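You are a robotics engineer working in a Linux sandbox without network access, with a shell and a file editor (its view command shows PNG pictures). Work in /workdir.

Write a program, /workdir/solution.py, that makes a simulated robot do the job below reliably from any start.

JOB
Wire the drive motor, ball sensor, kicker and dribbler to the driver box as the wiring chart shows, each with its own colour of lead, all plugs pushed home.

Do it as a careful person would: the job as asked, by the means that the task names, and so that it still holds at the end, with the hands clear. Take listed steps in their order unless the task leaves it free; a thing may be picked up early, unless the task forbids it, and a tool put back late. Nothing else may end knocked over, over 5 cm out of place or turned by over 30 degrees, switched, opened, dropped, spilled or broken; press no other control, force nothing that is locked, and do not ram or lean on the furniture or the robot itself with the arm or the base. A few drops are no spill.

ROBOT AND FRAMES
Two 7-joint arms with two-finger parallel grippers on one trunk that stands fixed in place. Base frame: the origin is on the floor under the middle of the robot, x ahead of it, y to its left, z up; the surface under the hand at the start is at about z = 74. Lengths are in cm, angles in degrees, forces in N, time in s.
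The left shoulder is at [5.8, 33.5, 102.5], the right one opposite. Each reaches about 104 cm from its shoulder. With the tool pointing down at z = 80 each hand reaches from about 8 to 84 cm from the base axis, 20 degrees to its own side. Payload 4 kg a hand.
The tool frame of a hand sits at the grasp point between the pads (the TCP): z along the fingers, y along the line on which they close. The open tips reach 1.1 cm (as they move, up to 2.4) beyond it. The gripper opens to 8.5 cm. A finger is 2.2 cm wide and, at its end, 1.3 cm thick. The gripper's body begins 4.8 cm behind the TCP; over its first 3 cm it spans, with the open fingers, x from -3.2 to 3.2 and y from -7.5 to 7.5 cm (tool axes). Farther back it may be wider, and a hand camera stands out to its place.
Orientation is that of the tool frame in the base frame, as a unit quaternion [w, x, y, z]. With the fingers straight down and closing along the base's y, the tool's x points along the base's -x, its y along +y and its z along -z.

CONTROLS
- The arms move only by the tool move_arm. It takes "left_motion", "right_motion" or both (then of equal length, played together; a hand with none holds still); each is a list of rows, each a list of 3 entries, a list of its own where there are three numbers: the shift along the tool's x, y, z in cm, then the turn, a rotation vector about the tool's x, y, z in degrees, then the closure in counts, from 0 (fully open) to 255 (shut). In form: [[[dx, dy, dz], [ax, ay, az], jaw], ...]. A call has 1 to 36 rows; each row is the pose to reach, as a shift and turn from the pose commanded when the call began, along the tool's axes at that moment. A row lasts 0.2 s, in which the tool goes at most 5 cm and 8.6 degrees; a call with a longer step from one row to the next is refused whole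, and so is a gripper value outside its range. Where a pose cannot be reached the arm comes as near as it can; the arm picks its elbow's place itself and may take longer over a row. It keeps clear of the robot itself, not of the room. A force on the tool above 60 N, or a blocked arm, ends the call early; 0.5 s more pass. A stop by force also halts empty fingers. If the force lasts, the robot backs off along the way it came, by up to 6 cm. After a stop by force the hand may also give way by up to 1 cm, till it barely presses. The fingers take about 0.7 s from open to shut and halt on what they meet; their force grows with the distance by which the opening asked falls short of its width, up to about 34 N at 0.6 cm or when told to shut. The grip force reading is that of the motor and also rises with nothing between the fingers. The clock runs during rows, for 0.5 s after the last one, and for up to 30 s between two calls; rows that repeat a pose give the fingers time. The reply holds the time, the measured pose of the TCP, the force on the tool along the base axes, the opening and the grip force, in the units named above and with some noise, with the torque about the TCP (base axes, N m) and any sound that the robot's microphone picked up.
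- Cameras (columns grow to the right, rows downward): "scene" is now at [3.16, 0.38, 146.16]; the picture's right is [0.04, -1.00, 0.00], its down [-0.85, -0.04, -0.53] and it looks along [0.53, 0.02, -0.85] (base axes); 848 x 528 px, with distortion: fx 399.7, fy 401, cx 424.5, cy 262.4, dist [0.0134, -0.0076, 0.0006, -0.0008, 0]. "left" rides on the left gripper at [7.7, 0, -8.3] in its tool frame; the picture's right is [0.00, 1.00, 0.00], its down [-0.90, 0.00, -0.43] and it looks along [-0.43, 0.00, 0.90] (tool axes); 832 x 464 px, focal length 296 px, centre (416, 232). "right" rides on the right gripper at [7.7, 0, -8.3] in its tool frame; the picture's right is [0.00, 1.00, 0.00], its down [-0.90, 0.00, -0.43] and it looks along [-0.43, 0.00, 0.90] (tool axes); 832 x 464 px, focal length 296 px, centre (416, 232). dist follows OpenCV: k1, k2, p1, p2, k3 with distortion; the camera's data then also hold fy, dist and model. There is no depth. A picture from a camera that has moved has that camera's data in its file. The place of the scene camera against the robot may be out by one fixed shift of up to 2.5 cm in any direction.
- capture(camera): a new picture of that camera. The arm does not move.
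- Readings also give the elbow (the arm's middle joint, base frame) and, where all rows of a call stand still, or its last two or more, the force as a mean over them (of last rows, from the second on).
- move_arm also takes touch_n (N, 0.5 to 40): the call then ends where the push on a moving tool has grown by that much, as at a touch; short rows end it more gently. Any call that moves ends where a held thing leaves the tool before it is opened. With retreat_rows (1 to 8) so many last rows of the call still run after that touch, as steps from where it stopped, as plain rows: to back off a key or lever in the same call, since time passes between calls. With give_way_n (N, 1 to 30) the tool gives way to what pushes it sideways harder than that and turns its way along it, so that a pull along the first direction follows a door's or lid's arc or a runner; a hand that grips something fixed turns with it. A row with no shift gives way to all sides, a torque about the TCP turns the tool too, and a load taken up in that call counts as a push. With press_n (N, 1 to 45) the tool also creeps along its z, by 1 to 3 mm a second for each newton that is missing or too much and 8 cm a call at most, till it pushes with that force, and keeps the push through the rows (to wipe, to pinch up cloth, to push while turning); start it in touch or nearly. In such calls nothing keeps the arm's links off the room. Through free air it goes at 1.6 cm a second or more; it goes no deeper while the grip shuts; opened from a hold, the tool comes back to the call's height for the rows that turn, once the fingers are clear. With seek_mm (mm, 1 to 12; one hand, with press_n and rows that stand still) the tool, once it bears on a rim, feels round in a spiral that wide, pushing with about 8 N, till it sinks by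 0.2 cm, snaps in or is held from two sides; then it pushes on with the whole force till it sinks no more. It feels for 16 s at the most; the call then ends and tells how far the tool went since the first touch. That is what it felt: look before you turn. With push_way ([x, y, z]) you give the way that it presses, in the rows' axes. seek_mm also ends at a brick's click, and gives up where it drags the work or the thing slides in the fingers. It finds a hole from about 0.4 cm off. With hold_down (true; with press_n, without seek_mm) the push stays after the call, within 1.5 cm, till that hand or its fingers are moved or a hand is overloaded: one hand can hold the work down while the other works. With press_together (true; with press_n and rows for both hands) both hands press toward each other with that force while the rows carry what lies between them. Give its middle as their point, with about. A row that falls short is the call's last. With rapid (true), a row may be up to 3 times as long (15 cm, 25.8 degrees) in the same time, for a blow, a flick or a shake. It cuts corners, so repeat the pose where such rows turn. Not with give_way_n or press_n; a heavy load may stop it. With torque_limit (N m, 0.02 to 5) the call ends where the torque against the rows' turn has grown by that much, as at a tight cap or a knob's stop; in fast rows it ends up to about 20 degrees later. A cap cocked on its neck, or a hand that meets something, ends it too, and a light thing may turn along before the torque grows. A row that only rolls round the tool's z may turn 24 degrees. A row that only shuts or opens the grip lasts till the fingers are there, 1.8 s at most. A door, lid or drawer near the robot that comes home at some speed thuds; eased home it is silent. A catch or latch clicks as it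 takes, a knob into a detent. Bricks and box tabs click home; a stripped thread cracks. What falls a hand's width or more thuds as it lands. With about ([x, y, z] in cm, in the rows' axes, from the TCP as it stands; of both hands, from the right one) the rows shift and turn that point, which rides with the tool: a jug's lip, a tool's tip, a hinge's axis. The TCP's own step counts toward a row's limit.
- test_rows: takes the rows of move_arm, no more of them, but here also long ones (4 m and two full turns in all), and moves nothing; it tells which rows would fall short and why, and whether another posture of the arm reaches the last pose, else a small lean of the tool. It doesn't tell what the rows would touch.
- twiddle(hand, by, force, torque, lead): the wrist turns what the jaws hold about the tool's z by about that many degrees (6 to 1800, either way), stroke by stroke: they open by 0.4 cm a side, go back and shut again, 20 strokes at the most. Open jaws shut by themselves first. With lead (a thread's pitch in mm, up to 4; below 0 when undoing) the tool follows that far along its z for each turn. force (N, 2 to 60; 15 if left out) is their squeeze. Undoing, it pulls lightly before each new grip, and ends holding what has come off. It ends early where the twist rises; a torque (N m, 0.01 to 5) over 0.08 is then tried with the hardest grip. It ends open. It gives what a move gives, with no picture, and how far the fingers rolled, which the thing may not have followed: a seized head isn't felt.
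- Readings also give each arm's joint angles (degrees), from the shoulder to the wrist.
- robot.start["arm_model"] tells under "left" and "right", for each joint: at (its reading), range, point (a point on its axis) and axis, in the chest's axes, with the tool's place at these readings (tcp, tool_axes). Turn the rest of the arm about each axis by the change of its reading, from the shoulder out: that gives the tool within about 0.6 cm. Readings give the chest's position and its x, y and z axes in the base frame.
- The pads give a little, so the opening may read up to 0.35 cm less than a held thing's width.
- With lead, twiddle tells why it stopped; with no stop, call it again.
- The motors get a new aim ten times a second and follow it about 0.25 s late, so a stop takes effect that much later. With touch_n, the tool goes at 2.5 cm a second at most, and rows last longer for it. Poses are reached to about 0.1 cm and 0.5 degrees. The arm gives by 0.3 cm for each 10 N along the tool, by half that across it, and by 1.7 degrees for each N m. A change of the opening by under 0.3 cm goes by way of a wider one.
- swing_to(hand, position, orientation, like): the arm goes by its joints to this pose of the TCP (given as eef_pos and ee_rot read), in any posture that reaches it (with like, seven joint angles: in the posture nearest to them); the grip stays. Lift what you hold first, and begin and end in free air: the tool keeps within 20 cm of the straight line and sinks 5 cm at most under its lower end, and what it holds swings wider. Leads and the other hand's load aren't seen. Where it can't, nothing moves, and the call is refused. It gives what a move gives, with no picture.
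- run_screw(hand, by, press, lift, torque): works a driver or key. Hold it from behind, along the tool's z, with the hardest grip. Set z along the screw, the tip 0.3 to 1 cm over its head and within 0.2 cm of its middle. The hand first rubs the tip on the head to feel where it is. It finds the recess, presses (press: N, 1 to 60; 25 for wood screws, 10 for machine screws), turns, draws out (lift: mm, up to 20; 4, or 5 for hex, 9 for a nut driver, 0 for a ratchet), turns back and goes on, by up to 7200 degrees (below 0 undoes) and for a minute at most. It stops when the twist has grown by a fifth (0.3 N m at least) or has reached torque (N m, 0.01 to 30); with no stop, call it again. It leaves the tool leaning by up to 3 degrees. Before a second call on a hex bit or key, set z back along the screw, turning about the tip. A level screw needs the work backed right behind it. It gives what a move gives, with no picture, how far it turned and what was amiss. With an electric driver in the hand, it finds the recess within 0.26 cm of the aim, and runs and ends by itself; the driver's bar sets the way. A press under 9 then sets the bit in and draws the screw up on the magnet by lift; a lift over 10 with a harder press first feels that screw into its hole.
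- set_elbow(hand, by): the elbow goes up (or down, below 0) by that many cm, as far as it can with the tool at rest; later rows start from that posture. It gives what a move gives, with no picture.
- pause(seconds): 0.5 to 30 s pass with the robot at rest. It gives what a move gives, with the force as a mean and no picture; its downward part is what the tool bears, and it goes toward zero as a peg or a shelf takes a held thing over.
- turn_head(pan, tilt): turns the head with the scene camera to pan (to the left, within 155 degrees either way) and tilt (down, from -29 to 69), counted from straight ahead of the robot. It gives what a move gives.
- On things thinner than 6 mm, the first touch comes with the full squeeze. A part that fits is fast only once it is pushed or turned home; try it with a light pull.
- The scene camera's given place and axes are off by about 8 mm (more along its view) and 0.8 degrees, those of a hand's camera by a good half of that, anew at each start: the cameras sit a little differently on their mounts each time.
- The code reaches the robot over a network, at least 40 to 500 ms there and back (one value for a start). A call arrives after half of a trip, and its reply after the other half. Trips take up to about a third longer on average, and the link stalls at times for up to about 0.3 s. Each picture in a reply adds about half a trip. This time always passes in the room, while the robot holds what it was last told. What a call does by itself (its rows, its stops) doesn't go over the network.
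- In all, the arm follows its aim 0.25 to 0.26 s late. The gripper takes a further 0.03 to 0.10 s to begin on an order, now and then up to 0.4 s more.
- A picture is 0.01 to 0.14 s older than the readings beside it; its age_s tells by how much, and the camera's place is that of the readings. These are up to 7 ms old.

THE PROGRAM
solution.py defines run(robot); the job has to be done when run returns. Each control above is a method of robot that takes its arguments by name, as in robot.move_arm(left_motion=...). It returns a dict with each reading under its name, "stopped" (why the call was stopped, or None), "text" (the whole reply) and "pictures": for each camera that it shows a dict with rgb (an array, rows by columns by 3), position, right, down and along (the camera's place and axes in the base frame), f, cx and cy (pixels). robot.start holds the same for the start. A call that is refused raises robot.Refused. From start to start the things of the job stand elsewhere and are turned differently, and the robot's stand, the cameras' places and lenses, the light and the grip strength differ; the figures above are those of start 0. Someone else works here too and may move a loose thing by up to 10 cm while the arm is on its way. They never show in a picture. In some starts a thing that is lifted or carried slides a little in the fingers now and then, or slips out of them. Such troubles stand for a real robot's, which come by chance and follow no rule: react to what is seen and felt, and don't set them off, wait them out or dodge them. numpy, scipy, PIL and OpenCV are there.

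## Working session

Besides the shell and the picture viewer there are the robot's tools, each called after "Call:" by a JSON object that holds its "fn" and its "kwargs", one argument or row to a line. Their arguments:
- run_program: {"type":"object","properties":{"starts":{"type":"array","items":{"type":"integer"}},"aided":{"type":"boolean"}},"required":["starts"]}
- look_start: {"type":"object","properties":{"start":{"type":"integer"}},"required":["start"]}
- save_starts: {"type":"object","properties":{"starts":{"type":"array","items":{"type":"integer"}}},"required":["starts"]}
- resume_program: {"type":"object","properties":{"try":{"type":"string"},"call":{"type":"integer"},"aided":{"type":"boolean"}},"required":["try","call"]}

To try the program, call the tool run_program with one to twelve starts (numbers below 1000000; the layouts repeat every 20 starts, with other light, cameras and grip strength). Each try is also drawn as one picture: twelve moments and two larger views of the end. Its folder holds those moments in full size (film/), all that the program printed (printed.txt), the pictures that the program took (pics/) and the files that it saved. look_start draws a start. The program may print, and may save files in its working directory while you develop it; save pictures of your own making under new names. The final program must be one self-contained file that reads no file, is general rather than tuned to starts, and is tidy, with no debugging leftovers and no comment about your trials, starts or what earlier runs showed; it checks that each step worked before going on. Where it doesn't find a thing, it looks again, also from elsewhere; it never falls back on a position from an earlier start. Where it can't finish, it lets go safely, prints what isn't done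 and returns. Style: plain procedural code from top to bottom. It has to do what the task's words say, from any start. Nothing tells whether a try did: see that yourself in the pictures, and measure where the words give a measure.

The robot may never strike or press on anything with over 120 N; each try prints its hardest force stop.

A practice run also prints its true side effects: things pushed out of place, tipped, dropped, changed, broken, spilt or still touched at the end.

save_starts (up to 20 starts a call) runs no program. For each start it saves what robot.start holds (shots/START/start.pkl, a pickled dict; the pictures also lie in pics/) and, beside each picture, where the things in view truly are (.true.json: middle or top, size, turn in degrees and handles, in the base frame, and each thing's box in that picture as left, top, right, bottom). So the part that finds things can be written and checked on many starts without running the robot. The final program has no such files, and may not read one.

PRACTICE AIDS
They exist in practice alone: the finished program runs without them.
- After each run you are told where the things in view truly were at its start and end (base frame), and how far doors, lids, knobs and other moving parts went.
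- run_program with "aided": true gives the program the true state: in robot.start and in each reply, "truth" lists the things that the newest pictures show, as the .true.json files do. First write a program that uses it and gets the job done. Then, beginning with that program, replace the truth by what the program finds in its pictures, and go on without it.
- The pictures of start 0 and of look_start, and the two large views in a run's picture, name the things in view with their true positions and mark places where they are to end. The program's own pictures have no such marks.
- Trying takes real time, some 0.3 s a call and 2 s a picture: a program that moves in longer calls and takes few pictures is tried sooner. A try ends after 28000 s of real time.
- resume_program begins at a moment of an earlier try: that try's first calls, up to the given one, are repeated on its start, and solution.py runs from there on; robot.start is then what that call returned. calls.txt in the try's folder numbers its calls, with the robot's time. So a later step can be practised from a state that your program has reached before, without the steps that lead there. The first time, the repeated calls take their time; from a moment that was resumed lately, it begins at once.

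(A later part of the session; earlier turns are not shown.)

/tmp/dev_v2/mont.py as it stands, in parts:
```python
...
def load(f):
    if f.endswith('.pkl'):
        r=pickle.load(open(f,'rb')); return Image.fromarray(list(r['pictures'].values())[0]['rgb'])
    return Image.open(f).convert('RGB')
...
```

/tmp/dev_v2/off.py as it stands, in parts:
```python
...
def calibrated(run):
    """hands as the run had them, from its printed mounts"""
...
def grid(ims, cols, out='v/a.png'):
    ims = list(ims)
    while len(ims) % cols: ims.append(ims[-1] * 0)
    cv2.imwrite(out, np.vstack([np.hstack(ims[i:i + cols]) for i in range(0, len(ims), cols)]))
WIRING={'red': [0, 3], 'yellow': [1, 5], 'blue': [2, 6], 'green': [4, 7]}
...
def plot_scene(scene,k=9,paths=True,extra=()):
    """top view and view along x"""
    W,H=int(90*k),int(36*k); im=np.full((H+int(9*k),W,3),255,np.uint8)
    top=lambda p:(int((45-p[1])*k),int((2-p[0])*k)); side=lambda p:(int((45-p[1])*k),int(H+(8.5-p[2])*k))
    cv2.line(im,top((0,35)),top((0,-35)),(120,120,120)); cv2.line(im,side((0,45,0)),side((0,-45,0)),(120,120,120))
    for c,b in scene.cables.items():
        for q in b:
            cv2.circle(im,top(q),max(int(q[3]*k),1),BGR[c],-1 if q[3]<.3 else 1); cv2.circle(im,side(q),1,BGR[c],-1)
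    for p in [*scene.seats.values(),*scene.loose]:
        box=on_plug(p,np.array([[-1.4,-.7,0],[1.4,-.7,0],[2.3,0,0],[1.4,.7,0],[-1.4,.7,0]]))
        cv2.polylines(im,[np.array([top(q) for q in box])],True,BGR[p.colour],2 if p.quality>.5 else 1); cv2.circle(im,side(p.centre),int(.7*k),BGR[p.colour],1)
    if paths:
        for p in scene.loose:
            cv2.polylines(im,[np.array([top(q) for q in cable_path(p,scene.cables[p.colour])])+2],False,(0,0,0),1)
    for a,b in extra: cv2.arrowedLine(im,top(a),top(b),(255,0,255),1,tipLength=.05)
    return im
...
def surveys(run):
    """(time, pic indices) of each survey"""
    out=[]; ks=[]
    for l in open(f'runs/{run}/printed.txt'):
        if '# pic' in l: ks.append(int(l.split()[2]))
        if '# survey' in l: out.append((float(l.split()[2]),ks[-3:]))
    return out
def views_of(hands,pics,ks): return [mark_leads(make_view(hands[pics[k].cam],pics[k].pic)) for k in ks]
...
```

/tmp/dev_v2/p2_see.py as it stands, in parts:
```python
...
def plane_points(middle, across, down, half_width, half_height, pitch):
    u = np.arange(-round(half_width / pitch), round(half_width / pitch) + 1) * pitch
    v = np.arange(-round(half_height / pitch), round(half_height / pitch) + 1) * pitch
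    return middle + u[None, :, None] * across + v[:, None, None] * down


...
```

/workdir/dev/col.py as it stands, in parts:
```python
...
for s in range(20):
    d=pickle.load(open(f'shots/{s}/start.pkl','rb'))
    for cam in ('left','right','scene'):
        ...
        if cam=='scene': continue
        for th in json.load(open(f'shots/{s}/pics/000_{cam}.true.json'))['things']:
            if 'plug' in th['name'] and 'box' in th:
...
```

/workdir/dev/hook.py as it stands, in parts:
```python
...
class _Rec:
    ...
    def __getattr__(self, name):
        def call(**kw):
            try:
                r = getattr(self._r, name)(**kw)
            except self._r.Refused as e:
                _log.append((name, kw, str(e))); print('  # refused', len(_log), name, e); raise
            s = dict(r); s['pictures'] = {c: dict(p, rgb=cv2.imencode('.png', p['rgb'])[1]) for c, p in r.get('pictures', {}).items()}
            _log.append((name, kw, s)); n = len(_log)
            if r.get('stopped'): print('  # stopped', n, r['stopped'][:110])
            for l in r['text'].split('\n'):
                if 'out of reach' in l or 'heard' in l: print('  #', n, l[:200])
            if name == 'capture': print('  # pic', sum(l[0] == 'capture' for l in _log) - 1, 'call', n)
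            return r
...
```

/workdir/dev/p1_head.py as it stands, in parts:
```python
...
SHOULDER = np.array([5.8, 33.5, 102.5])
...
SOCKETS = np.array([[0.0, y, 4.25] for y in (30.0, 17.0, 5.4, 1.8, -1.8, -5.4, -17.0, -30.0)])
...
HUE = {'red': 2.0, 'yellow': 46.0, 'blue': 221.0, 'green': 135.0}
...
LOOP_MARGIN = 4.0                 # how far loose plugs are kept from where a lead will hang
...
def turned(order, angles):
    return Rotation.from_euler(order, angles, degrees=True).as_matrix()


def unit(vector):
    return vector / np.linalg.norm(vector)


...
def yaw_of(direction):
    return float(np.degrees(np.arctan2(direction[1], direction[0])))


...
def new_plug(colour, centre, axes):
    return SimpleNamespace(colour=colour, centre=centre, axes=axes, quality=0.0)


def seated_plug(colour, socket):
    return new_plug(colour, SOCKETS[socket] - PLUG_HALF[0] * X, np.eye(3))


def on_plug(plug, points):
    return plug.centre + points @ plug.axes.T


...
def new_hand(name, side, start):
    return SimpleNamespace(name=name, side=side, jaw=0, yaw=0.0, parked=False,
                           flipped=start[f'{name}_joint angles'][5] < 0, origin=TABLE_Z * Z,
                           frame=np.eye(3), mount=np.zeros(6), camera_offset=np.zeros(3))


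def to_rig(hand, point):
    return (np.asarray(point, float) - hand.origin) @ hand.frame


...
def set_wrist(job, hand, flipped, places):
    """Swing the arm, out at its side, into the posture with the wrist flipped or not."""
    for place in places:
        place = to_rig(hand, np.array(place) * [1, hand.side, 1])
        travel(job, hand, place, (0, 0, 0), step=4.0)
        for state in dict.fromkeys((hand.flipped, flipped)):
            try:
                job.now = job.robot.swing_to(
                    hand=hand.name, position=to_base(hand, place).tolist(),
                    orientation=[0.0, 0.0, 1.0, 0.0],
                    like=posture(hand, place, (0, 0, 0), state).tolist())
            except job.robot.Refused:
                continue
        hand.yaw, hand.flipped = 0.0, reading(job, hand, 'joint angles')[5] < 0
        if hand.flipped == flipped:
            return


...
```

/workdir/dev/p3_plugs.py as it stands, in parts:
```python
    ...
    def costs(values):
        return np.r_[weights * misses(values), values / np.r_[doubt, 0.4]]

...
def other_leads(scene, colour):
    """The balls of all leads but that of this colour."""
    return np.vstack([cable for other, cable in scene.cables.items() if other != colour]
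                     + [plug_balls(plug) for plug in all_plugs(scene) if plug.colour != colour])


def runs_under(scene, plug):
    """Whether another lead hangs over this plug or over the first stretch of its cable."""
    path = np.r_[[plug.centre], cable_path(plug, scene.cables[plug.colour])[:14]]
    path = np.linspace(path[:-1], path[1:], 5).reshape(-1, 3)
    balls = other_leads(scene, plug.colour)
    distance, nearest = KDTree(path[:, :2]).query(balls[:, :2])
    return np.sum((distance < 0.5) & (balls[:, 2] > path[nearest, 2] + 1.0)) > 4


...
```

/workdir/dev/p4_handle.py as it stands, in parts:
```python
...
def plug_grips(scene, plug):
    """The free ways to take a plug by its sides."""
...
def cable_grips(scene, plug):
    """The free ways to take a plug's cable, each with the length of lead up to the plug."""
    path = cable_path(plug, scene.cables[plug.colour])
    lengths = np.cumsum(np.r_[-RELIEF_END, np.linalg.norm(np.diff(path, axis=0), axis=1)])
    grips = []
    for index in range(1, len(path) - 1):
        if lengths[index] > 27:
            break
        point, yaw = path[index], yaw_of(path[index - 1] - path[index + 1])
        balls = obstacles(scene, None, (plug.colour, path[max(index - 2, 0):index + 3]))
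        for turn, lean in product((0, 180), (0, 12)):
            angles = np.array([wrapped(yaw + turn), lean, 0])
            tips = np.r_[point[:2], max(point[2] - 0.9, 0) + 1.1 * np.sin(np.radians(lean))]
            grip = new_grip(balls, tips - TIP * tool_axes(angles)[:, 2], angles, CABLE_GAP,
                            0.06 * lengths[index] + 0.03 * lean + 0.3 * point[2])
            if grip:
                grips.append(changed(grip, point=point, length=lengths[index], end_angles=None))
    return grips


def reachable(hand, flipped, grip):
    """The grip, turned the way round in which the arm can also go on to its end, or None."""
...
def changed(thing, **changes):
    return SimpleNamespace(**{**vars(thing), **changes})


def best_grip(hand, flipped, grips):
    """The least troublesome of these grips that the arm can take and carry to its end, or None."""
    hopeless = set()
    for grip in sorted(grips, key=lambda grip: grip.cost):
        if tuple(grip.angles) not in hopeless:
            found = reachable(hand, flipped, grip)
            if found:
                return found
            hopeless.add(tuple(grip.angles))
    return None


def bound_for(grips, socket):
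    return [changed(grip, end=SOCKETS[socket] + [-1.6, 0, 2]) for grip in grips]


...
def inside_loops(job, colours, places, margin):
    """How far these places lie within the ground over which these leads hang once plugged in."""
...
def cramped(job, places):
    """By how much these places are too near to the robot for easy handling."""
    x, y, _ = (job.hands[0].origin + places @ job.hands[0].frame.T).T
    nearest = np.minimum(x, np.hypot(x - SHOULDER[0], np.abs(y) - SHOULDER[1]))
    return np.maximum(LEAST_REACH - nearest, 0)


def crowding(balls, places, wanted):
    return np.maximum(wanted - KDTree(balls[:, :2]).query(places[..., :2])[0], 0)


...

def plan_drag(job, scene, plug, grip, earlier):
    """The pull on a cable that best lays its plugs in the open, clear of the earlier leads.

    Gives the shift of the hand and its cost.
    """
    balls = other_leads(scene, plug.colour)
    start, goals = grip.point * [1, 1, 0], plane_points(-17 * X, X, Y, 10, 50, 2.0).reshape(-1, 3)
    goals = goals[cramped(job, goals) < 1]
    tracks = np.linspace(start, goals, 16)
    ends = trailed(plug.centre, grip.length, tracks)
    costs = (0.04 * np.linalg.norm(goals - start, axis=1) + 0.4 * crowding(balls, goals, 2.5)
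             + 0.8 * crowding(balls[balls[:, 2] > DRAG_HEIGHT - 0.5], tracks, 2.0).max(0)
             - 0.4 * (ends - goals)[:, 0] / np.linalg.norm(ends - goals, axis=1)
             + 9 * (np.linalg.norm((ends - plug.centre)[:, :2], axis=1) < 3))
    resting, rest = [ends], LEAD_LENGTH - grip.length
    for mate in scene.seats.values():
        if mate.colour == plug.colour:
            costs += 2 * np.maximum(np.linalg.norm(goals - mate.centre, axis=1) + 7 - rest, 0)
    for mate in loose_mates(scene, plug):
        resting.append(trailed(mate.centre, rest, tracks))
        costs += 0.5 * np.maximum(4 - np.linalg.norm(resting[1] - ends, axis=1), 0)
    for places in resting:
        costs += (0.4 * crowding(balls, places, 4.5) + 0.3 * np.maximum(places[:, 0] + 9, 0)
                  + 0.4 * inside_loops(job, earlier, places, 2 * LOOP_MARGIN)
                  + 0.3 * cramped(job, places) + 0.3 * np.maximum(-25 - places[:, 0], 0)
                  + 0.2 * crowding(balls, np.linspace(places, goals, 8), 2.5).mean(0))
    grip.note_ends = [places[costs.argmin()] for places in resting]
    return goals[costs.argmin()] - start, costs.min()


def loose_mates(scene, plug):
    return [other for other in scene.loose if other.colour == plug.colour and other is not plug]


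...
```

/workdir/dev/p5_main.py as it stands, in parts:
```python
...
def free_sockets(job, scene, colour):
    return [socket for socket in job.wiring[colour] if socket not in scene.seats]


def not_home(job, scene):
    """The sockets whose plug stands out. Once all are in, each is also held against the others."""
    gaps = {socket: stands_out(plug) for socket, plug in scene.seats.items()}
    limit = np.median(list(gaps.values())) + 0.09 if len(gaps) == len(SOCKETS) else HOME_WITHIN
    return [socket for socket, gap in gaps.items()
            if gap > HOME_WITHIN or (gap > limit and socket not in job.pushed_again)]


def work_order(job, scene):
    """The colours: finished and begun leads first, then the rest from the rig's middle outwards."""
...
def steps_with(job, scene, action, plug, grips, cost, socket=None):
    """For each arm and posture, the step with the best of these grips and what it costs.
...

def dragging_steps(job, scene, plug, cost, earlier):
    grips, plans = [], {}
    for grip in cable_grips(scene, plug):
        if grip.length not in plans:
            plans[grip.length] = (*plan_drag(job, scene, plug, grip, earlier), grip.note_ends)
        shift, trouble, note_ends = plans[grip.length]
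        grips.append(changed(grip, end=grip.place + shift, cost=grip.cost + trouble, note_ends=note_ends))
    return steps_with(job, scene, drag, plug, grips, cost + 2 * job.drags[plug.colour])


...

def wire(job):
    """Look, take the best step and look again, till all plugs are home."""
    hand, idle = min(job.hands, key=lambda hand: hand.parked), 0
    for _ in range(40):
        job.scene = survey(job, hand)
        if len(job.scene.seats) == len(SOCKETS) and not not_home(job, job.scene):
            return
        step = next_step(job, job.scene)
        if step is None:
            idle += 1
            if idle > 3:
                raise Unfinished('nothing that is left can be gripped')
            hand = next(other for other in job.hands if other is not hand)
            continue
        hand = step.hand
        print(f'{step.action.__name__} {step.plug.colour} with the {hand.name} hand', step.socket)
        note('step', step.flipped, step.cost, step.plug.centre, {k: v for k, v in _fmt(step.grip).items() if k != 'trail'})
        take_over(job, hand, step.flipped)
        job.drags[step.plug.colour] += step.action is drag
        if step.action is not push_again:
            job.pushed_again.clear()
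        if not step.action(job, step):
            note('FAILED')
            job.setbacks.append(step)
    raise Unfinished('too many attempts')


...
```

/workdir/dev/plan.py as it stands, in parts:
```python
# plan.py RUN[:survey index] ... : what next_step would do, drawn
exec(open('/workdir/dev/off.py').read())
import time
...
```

View /workdir/v/a.png

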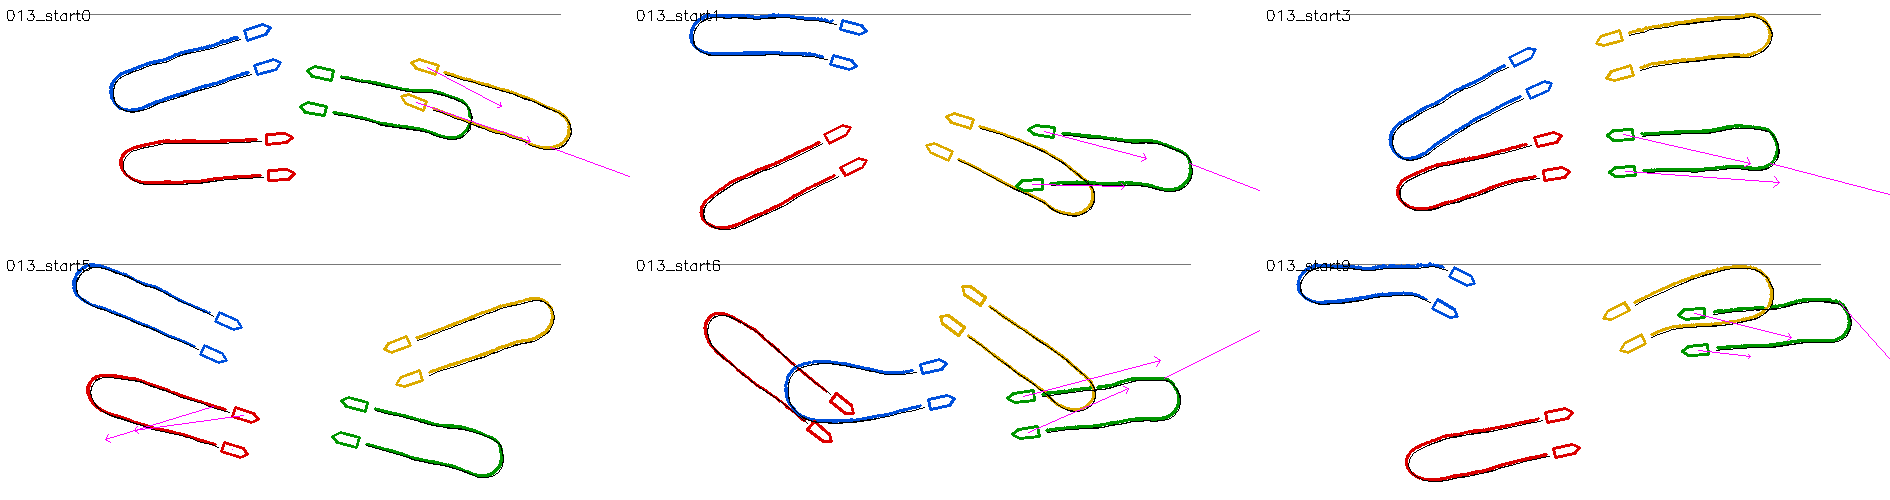

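```bash
cd /workdir; cat > /tmp/m21.py <<'E'
import cv2, numpy as np, json, pickle
ims=[]
for s in range(20):
    st=pickle.load(open(f'shots/{s}/start.pkl','rb')); p=st['pictures']['scene']
    k=3.4
    xs=np.arange(72,8,-1/k); ys=np.arange(70,-70,-1/k)
    P=np.dstack([xs[:,None]+0*ys,ys+0*xs[:,None],np.full((len(xs),len(ys)),74.)])
    L=(P-p['position'])@np.array([p['right'],p['down'],p['along']]).T
    u=(p['cx']+p['f']*L[...,0]/L[...,2]).astype('f4'); v=(p['cy']+p['f']*L[...,1]/L[...,2]).astype('f4')
    im=cv2.remap(p['rgb'][...,::-1].copy(),u,v,cv2.INTER_LINEAR)
    for x in range(10,72,10): cv2.line(im,(0,int((72-x)*k)),(14,int((72-x)*k)),(0,255,255)); cv2.putText(im,str(x),(15,int((72-x)*k)+4),0,.35,(0,255,255))
    for y in range(-60,61,20): cv2.line(im,(int((70-y)*k),im.shape[0]-10),(int((70-y)*k),im.shape[0]),(0,255,255))
    cv2.putText(im,str(s),(440,20),0,.7,(255,0,255),2); ims.append(im)
cv2.imwrite('v/a.png',np.vstack([np.hstack(ims[i:i+4]) for i in range(0,20,4)]))
E
python3 /tmp/m21.py
```

```text
(no output)
```

View /workdir/v/a.png

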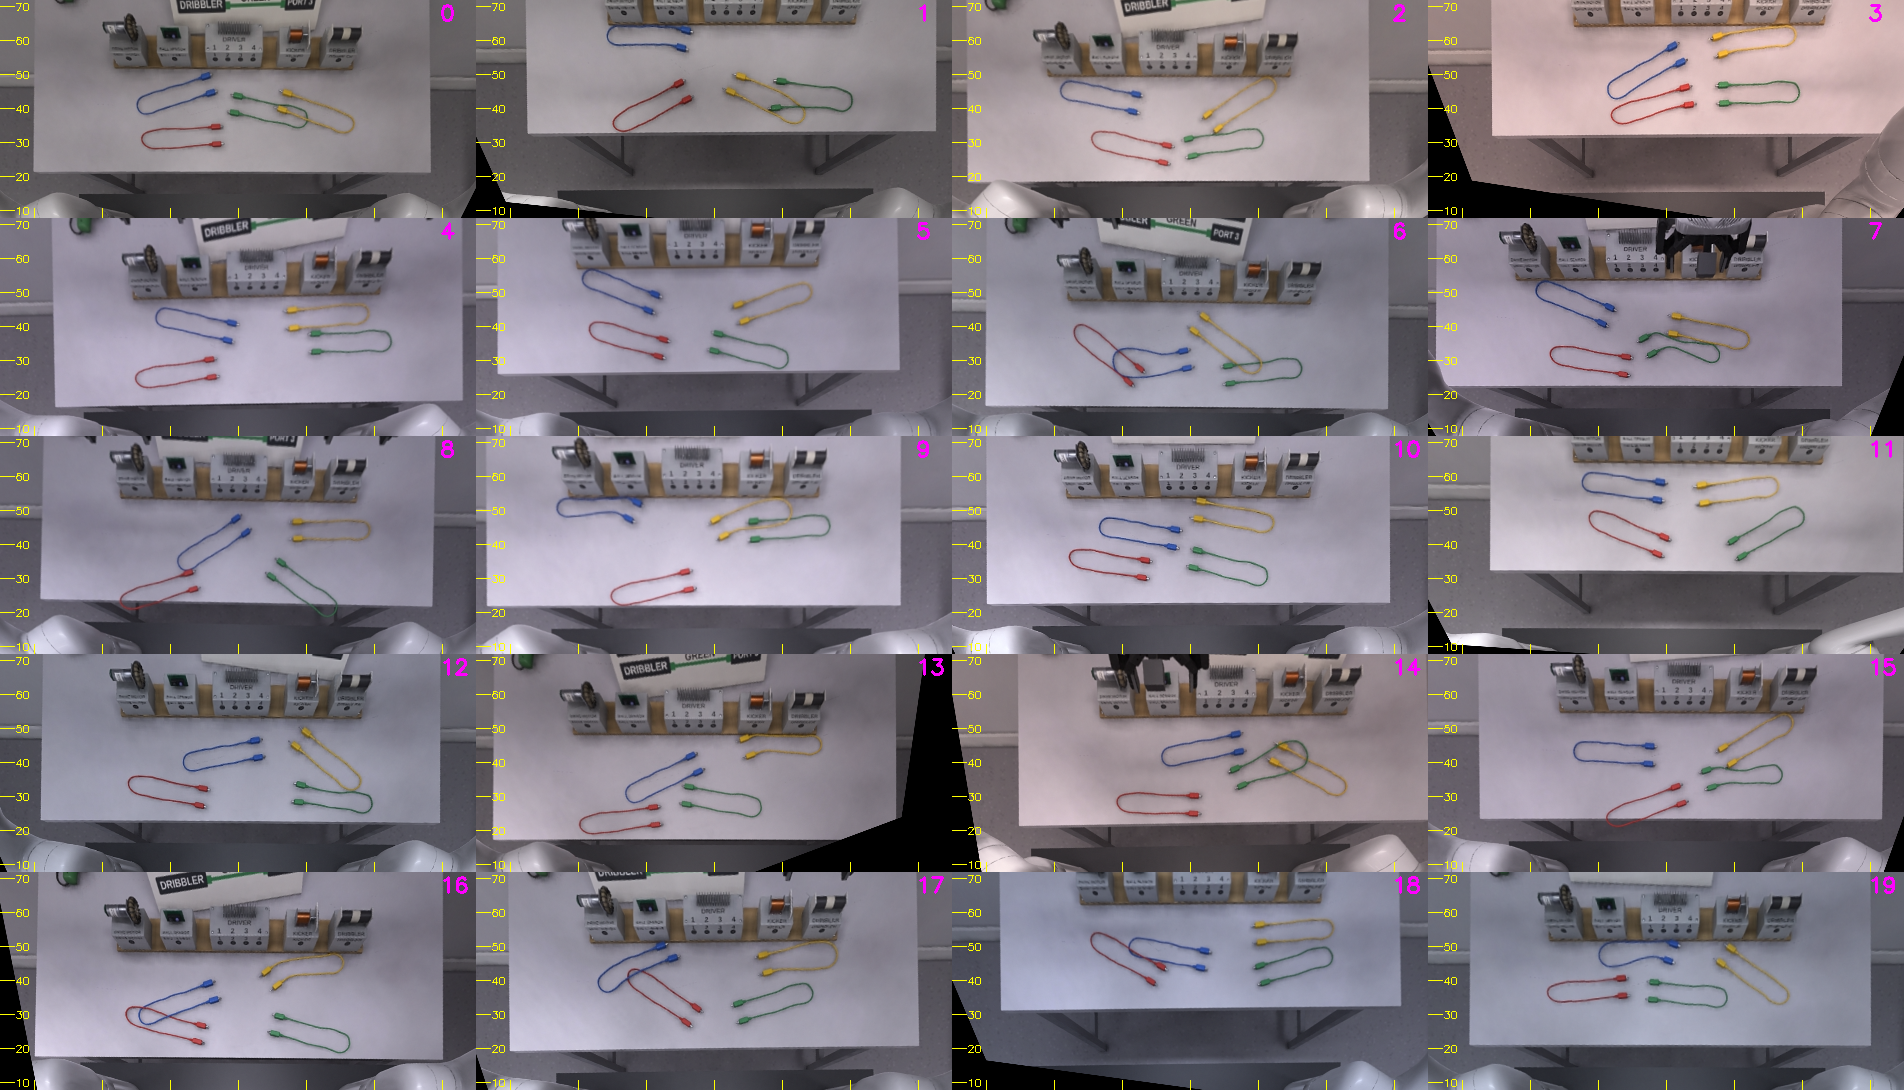

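```bash
cd /workdir; cat > dev/ed.py <<'E'
def sub(f, a, b):
    s = open(f).read(); assert s.count(a) == 1, (f, a, s.count(a)); open(f, 'w').write(s.replace(a, b))
def cut(f, a, b, new):
    s = open(f).read(); i = s.index(a); j = s.index(b, i) if b else len(s); open(f, 'w').write(s[:i] + new + s[j:])
p1, p2, p3, p4, p5 = ('/workdir/dev/' + n for n in ('p1_head.py', 'p2_see.py', 'p3_plugs.py', 'p4_handle.py', 'p5_main.py'))
E
cat > /tmp/ed2.py <<'E'
exec(open('/workdir/dev/ed.py').read())
sub(p3, "def runs_under(", '''def lies_on(views, upper, lower):
    """Whether one lead lies across another, so that it cuts that one's picture in pieces."""
    votes = 0
    for view in views:
        lead = view.depths[lower] > 0.3
        bridges = (view.depths[upper] > 0.3) & ndimage.binary_dilation(lead, iterations=8)
        pieces, joined = (cv2.connectedComponents(cv2.dilate(mask.astype(np.uint8), None))[0]
                          for mask in (lead, lead | bridges))
        votes += joined < pieces
    return votes > len(views) / 2


def runs_under(''')
E
python3 /tmp/ed2.py; cat > /tmp/t22.py <<'E'
exec(open('/workdir/dev/off.py').read())
def lies_on(views, upper, lower):
    votes = []
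    for view in views:
        lead = view.masks[lower]
        blobs, _ = ndimage.label(lead, np.ones((3, 3)))
        lead = lead & (np.bincount(blobs.ravel()) > 10)[blobs]
        over = cv2.dilate(view.masks[upper].astype(np.uint8), None) & cv2.dilate(lead.astype(np.uint8), None, iterations=7)
        joined = ndimage.label(lead | over, np.ones((3, 3)))[0]
        votes.append(len(np.unique(blobs[lead])) - len(np.unique(joined[lead])))
    return votes
ims=[]
for a in sys.argv[1:]:
    run,_,k=a.partition(':')
    hands,log,pics=calibrated(run)
    t,ks=surveys(run)[int(k or 0)]
    views=views_of(hands,pics,ks)
    print(a,[(u,l,v) for u,l in permutations(HUE,2) if any(v:=lies_on(views,u,l))])
    ims.append(cv2.resize(pics[ks[0]].pic['rgb'][::-1,::-1,::-1][170:440,130:730],None,fx=1.5,fy=1.5))
grid(ims,2)
E
python3 /tmp/t22.py 013_start0 013_start1 013_start6 013_start9 013_start3:5 013_start6:4
```

```text
013_start0 [('yellow', 'green', [0, 1, 1])]
013_start1 [('green', 'yellow', [1, 1, 1])]
013_start6 [('red', 'blue', [1, 0, 0]), ('yellow', 'green', [1, 1, 1]), ('blue', 'red', [1, 1, 1]), ('green', 'yellow', [1, 1, 1])]
013_start9 [('yellow', 'green', [1, 1, 1])]
013_start3:5 [('red', 'green', [0, 0, 1]), ('yellow', 'red', [2, 2, 2]), ('yellow', 'blue', [0, 0, 1]), ('yellow', 'green', [1, 1, 0]), ('blue', 'green', [0, 1, 1]), ('green', 'red', [1, 1, 1]), ('green', 'yellow', [1, 1, 1])]
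013_start6:4 [('red', 'blue', [1, 0, 0]), ('yellow', 'blue', [2, 2, 2]), ('yellow', 'green', [0, 0, 1]), ('blue', 'red', [1, 1, 1]), ('green', 'yellow', [2, 2, 2])]
```

View /workdir/v/a.png

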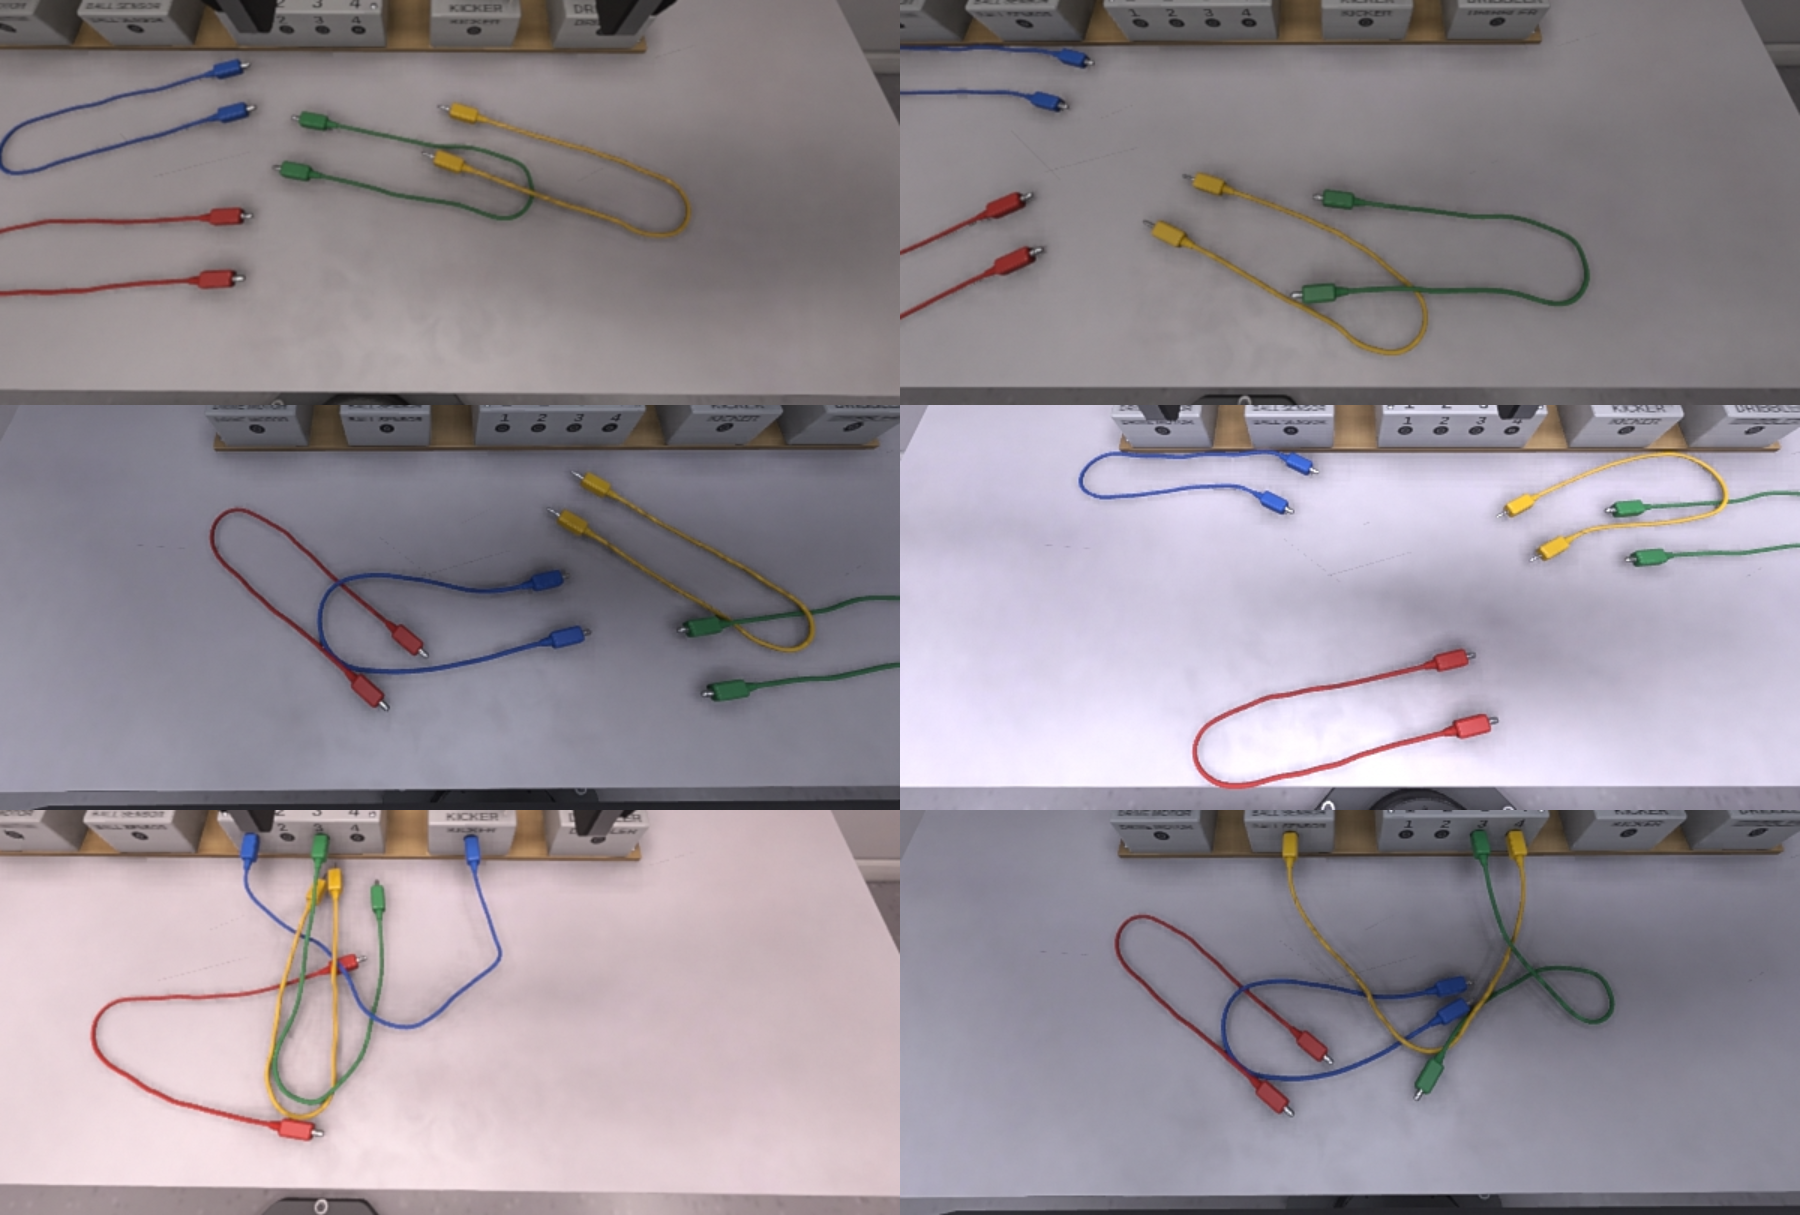

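```bash
cd /workdir; cat > /tmp/ed3.py <<'E'
exec(open('/workdir/dev/ed.py').read())
cut(p3, "def lies_on(", "def runs_under(", '''def lies_on(views, upper, lower):
    """Whether one lead lies across another, so that it cuts that one's picture in pieces."""
    votes = 0
    for view in views:
        pieces, _ = ndimage.label(view.masks[lower], np.ones((3, 3)))
        lead = view.masks[lower] & (np.bincount(pieces.ravel()) > 10)[pieces]
        bridges = (cv2.dilate(view.masks[upper].astype(np.uint8), None)
                   & cv2.dilate(lead.astype(np.uint8), None, iterations=7))
        joined, _ = ndimage.label(lead | bridges, np.ones((3, 3)))
        votes += len(np.unique(joined[lead])) < len(np.unique(pieces[lead]))
    return votes > len(views) / 2


''')
cut(p4, "def plan_drag(", "    tracks = np", '''def plan_drag(job, scene, plug, grip, earlier):
    """For each hand, the pull on a cable that best lays its plugs in the open, and its cost.

    The plugs are to lie clear of where the earlier leads hang.
    """
    balls = other_leads(scene, plug.colour)
    start, goals = grip.point * [1, 1, 0], plane_points(-17 * X, X, Y, 10, 52, 2.0).reshape(-1, 3)
    goals = goals[cramped(job, goals) < 1]
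''')
cut(p4, "                  + 0.2 * crowding(balls, np.linspace(places", "def loose_mates", '''                  + 0.6 * crowding(balls, np.linspace(places, goals, 12), 2.5).mean(0))
    pulls = []
    for hand in job.hands:
        far = np.linalg.norm(goals - to_rig(hand, SHOULDER * [1, hand.side, 1]), axis=1) > 70
        best = (costs + 99 * far).argmin()
        pulls.append((goals[best] - start, costs[best], [places[best] for places in resting]))
    return pulls


''')
sub(p4, '''        if tuple(grip.angles) not in hopeless:
            found = reachable(hand, flipped, grip)
            if found:
                return found
            hopeless.add(tuple(grip.angles))
''', '''        if (*grip.angles, *grip.end) not in hopeless:
            found = reachable(hand, flipped, grip)
            if found:
                return found
            hopeless.add((*grip.angles, *grip.end))
''')
sub(p4, "0.06 * lengths[index] + 0.03 * lean + 0.3 * point[2])", "0.03 * lean + 0.3 * point[2] + 0.5 * max(-28 - point[0], 0))")
sub(p4, "            if grip:\n                grips.append(changed(grip, point", "            if grip and point[0] > -31:\n                grips.append(changed(grip, point")
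cut(p5, "def dragging_steps(", "def wire(", '''def dragging_steps(job, scene, plug, cost, earlier, whole):
    """The ways to drag this plug: by the middle of the lead to move the whole, else near by."""
    grips, plans = [], {}
    for grip in cable_grips(scene, plug):
        if grip.length not in plans:
            plans[grip.length] = plan_drag(job, scene, plug, grip, earlier)
        extra = 0.2 * max(19 - grip.length, 0) if whole else 0.06 * grip.length
        grips += [changed(grip, end=grip.place + shift, cost=grip.cost + trouble + extra, note_ends=note_ends)
                  for shift, trouble, note_ends in plans[grip.length]]
    return steps_with(job, scene, drag, plug, grips, cost + 2 * job.drags[plug.colour])


def next_step(job, scene):
    """The thing to do that promises the least trouble, or None.

    A finished lead hangs over the table like a fence. So the leads are wired one at a time, and
    those whose plugs lie where an earlier one will hang are drawn aside first, from the top down.
    """
    steps, choices, order = [], [], work_order(job, scene)
    for socket in not_home(job, scene):
        plug = scene.seats[socket]
        steps += steps_with(job, scene, push_again, plug,
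                            bound_for(plug_grips(scene, plug), socket), 6, socket)
    unfinished = [colour for colour in order if free_sockets(job, scene, colour)]
    stacked = [pair for pair in permutations(unfinished, 2) if lies_on(scene.views, *pair)]
    covered = [lower for upper, lower in stacked if (lower, upper) not in stacked]
    note('order', unfinished, stacked)
    for plug in scene.loose:
        earlier, rank = order[:order.index(plug.colour)], unfinished.index(plug.colour)
        cost = 10 + 5 * rank
        choices += [(cost, plugging_steps, plug, ()),
                    (cost + 3, dragging_steps, plug, (earlier, False))]
        if inside_loops(job, unfinished[:rank], plug.centre[None], LOOP_MARGIN)[0]:
            choices.append((12 * (plug.colour in covered), dragging_steps, plug, (earlier, True)))
    for cost, make_steps, plug, more in sorted(choices, key=lambda choice: choice[0]):
        if all(cost < step.cost for step in steps):
            steps += make_steps(job, scene, plug, cost, *more)
    return min(steps, key=lambda step: step.cost, default=None)


''')
E
python3 /tmp/ed3.py; cat > dev/dry.py <<'E'
# dry run of the planner on synthetic layouts
exec(open('/workdir/dev/off.py').read())
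import json,time
from scipy.interpolate import splprep, splev
RIG=dict(enumerate([(54,0),(64,-5),(49,5),(64,-10),(49,-5),(59,5),(49,0),(54,10),(54,0),(54,5),(54,0),(64,-10),(54,0),(49,5),(54,-10),(54,-5),(49,0),(54,0),(64,-5),(54,0)]))
lies_on=lambda *a:False
note=lambda *a:None
def spline(pts):
    t,_=splprep(np.array(pts).T,s=0,k=min(3,len(pts)-1)); b=np.array(splev(np.linspace(0,1,300),t)).T; b[:,2]=np.maximum(b[:,2],.19); return np.c_[b,np.full(300,.19)]
def U(c,a,b,apex):
    n=unit(np.cross(Z,apex-(a+b)/2)); u=np.cross(n,Z); s=np.sign((a-b)@n) or 1
    ca,cb=apex-2.2*u+2.2*s*n,apex-2.2*u-2.2*s*n
    P=[];ends=[]
    for e,k in((a,ca),(b,cb)):
        d=unit((e-k)*[1,1,0]); p=new_plug(c,np.r_[e[:2],.7],turned('Z',yaw_of(d))); p.quality=1; P.append(p); ends.append(list(np.linspace(p.centre-2.4*d,np.r_[k[:2],.19],5)))
    for l in ends:
        for q in l[1:]: q[2]=.19
    return P,spline(ends[0]+[np.r_[apex[:2],.19]]+ends[1][::-1])
ims=[]
for s in map(int,sys.argv[1:]):
    o=np.r_[RIG[s],74.]; T={}
    for cam in('scene',):
        for t in json.load(open(f'shots/{s}/pics/000_{cam}.true.json'))['things']: T.setdefault(t['name'],[]).append(t)
    scene=SimpleNamespace(views=[],seats={},loose=[],cables={})
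    for c in HUE:
        a,b=[np.array(t['centre'])-o for t in T[c+' plug']]
        K=np.array(T[c+' lead'][0]['corners'])-o; far=K[np.argsort(np.linalg.norm(K-(a+b)/2,axis=1))[2:]].mean(0)
        P,B=U(c,a,b,(a+b)/2+22*unit((far-(a+b)/2)*[1,1,0])); scene.loose+=P; scene.cables[c]=B
    hands=[new_hand(n,sd,{f'{n}_joint angles':[0,0,0,0,0,-1]}) for n,sd in(('left',1),('right',-1))]
    for h in hands: h.origin=o; h.parked=h.side>0
    job=SimpleNamespace(hands=hands,wiring=WIRING,setbacks=[],drags=Counter(),pushed_again=set())
    out=[]; drawn=False
    for r in range(16):
        st=next_step(job,scene)
        if st is None or (st.action is plug_in and not drawn):
            if not drawn:
                im=plot_scene(scene,k=5,paths=False)[:180]; cv2.putText(im,str(s),(5,20),0,.5,(0,0,0),1); ims.append(im); drawn=True
        if st is None: out.append('END' if not scene.loose else 'STUCK'); break
        c=st.plug.colour
        out.append('%s%s%s%s:%.0f'%('D' if st.action is drag else '',c[0],'' if st.socket is None else st.socket,st.hand.name[0].upper()+('' if st.flipped else 'u'),st.cost))
        for h in hands: h.parked=h is not st.hand
        st.hand.flipped=st.flipped
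        mates=loose_mates(scene,st.plug); scene.loose=[p for p in scene.loose if p.colour!=c]
        if st.action is drag:
            job.drags[c]+=1; E=st.grip.note_ends; apex=st.grip.end*[1,1,0]
            if mates:
                if st.grip.length>15:
                    n=unit(np.cross(Z,apex-(E[0]+E[1])/2)); sg=np.sign((st.plug.centre-mates[0].centre)@n); w=max(5-abs((E[0]-E[1])@n),0)/2
                    E=[E[0]+sg*w*n,E[1]-sg*w*n]
                else: apex=scene.cables[c][150,:3]
                P,B=U(c,E[0],E[1],apex); scene.loose+=P; scene.cables[c]=B
            else:
                p=new_plug(c,np.r_[E[0][:2],.7],turned('Z',yaw_of(E[0]-apex))); p.quality=1; scene.loose.append(p)
                m=[q for q in scene.seats.values() if q.colour==c][0]
                scene.cables[c]=spline([on_plug(p,-2.4*X),on_plug(p,-4*X)*[1,1,.3],on_plug(p,-8*X)*[1,1,.3],m.centre-[14,0,4],m.centre-2.4*X])
        else:
            p=seated_plug(c,st.socket); p.quality=1; scene.seats[st.socket]=p; scene.loose+=mates
            if mates:
                m=mates[0]; scene.cables[c]=spline([p.centre-2.4*X,p.centre-[6,0,.5],(on_plug(m,-16*X)+3*X)*[1,1,.3],on_plug(m,-12*X)*[1,1,.3],on_plug(m,-8*X)*[1,1,.3],on_plug(m,-4*X)*[1,1,.3],on_plug(m,-2.4*X)])
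            else:
                a,b=SOCKETS[WIRING[c]]; scene.cables[c]=spline([a-3.8*X,a-[8,1,1],(a+b)/2-[19,0,4],b-[8,-1,1],b-3.8*X])
    print(s,RIG[s],' '.join(out),flush=True)
pickle.dump(ims,open('/tmp/dry%s.pkl'%sys.argv[1],'wb'))
E
sed -i 's/W,H=int(90\*k)/W,H=int(112*k)/; s/(45-p\[1\])/(56-p[1])/g' dev/off.py
(python3 dev/dry.py 0 1 2 3 4 5 6 7 8 9 > /tmp/d0.txt 2>&1 & python3 dev/dry.py 10 11 12 13 14 15 16 17 18 19 > /tmp/d1.txt 2>&1; wait); cat /tmp/d0.txt /tmp/d1.txt
```

```text
0 (54, 0) DyR:1 DrL:1 DgR:3 b6R:12 y5R:19 DyR:22 y1R:17 r0L:17 r3Ru:18 g7R:17 g4R:16 STUCK
1 (64, -5) DgR:1 DrL:1 DbL:1 y5L:11 y1L:11 b2L:12 DbL:16 r0L:17 r3L:16 g7R:17 g4R:16 STUCK
2 (49, 5) DgR:1 DbL:1 DrL:4 y5R:12 y1R:11 b2L:12 g7R:17 g4Lu:17 DbLu:19 b6Lu:12 r0L:12 DrL:16 r3L:13 END
3 (64, -10) DgR:1 DyR:1 DrL:1 b2L:11 DbL:13 b6R:12 y5R:12 DyR:17 y1R:12 r0L:12 r3L:11 g7R:12 g4R:11 END
4 (49, -5) DgR:1 DyR:2 DrLu:3 b2L:12 b6L:11 y5R:16 r0L:17 r3Ru:17 g7R:17 DyR:18 y1R:12 DgR:16 g4R:13 END
5 (59, 5) DgR:1 DrL:1 DbL:1 y5R:12 y1R:12 b2L:12 DbL:16 b6L:12 g7R:12 g4R:11 r0L:12 r3L:12 END
6 (49, 0) DrL:1 DgR:2 DyR:3 b2L:12 b6L:11 y5R:13 y1R:14 r0L:12 r3L:11 g7R:12 g4Lu:13 END
7 (54, 10) DbL:1 DrL:1 DgR:3 y5R:11 y1Lu:12 b2L:13 b6L:14 g7R:12 g4Lu:13 r0L:12 r3L:11 END
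8 (54, 0) DyR:0 DrR:4 DgL:5 DgL:5 DgL:5 b2L:11 b6L:11 y5R:12 DyR:16 y1R:12 r3L:13 DrR:17 r0L:11 g4L:14 DgLu:23 g7R:13
9 (54, 5) DgR:1 DbL:1 DrLu:4 y5Lu:11 y1Lu:11 b2L:13 g7R:16 g4R:16 r0L:17 b6L:13 r3L:11 END
10 (54, 0) DrL:1 DbL:1 DgR:2 y1R:12 b2L:17 b6L:18 r0L:17 r3L:16 g7R:17 g4R:16 STUCK
11 (64, -10) DgR:1 DyR:1 DrL:1 b2L:11 b6R:13 y5R:12 y1R:14 r0L:12 r3L:12 g7R:12 g4R:12 END
12 (54, 0) DyR:0 DrL:1 DgR:3 b2R:11 b6L:11 y5R:12 g7R:17 DyR:17 y1R:12 g4Lu:13 r0L:12 r3Ru:13 END
13 (49, 5) DgR:1 DyR:3 DrR:8 DrR:9 b2R:11 b6R:11 y5R:12 g4R:17 DyR:18 y1R:12 g7R:11 r3Ru:13 STUCK
14 (54, -10) DyR:1 DrL:1 DgR:2 b2R:11 b6Ru:11 y5R:15 y1R:13 r0L:12 r3L:12 g7R:11 g4R:11 END
15 (54, -5) DyR:1 DgR:1 DrL:2 b2L:11 b6L:11 y5R:12 y1R:12 r0L:12 r3L:11 g7R:12 DgR:16 g4R:12 END
16 (49, 0) DyR:1 DgL:4 DrR:5 DgL:6 DgL:6 b2L:11 b6L:11 y5R:16 r3R:19 DyR:19 DyL:18 y1L:12 r0Lu:13 g4L:14 DgL:24 DgL:24
17 (54, 0) DyR:1 DgR:1 DrL:2 b2L:12 y5R:17 g7R:22 DyR:22 y1R:17 g4Lu:18 r0L:18 DrL:21 r3L:19 STUCK
18 (64, -5) DgR:0 DyR:1 DrL:1 b2L:11 b6Ru:12 y5R:13 DyR:16 y1R:14 r0L:12 r3L:11 g7R:12 g4R:11 END
19 (54, 0) DyR:0 DrL:1 DgR:2 b6L:12 y5R:17 r0L:22 r3L:21 g7R:22 DyR:22 y1R:17 g4L:17 STUCK
```

```bash
cd /workdir; cat > /tmp/v1.py <<'E'
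exec(open('/workdir/dev/off.py').read())
grid(sum([pickle.load(open(f'/tmp/dry{k}.pkl','rb')) for k in sys.argv[1:]],[]),3)
E
python3 /tmp/v1.py 0 10
```

```text
(no output)
```

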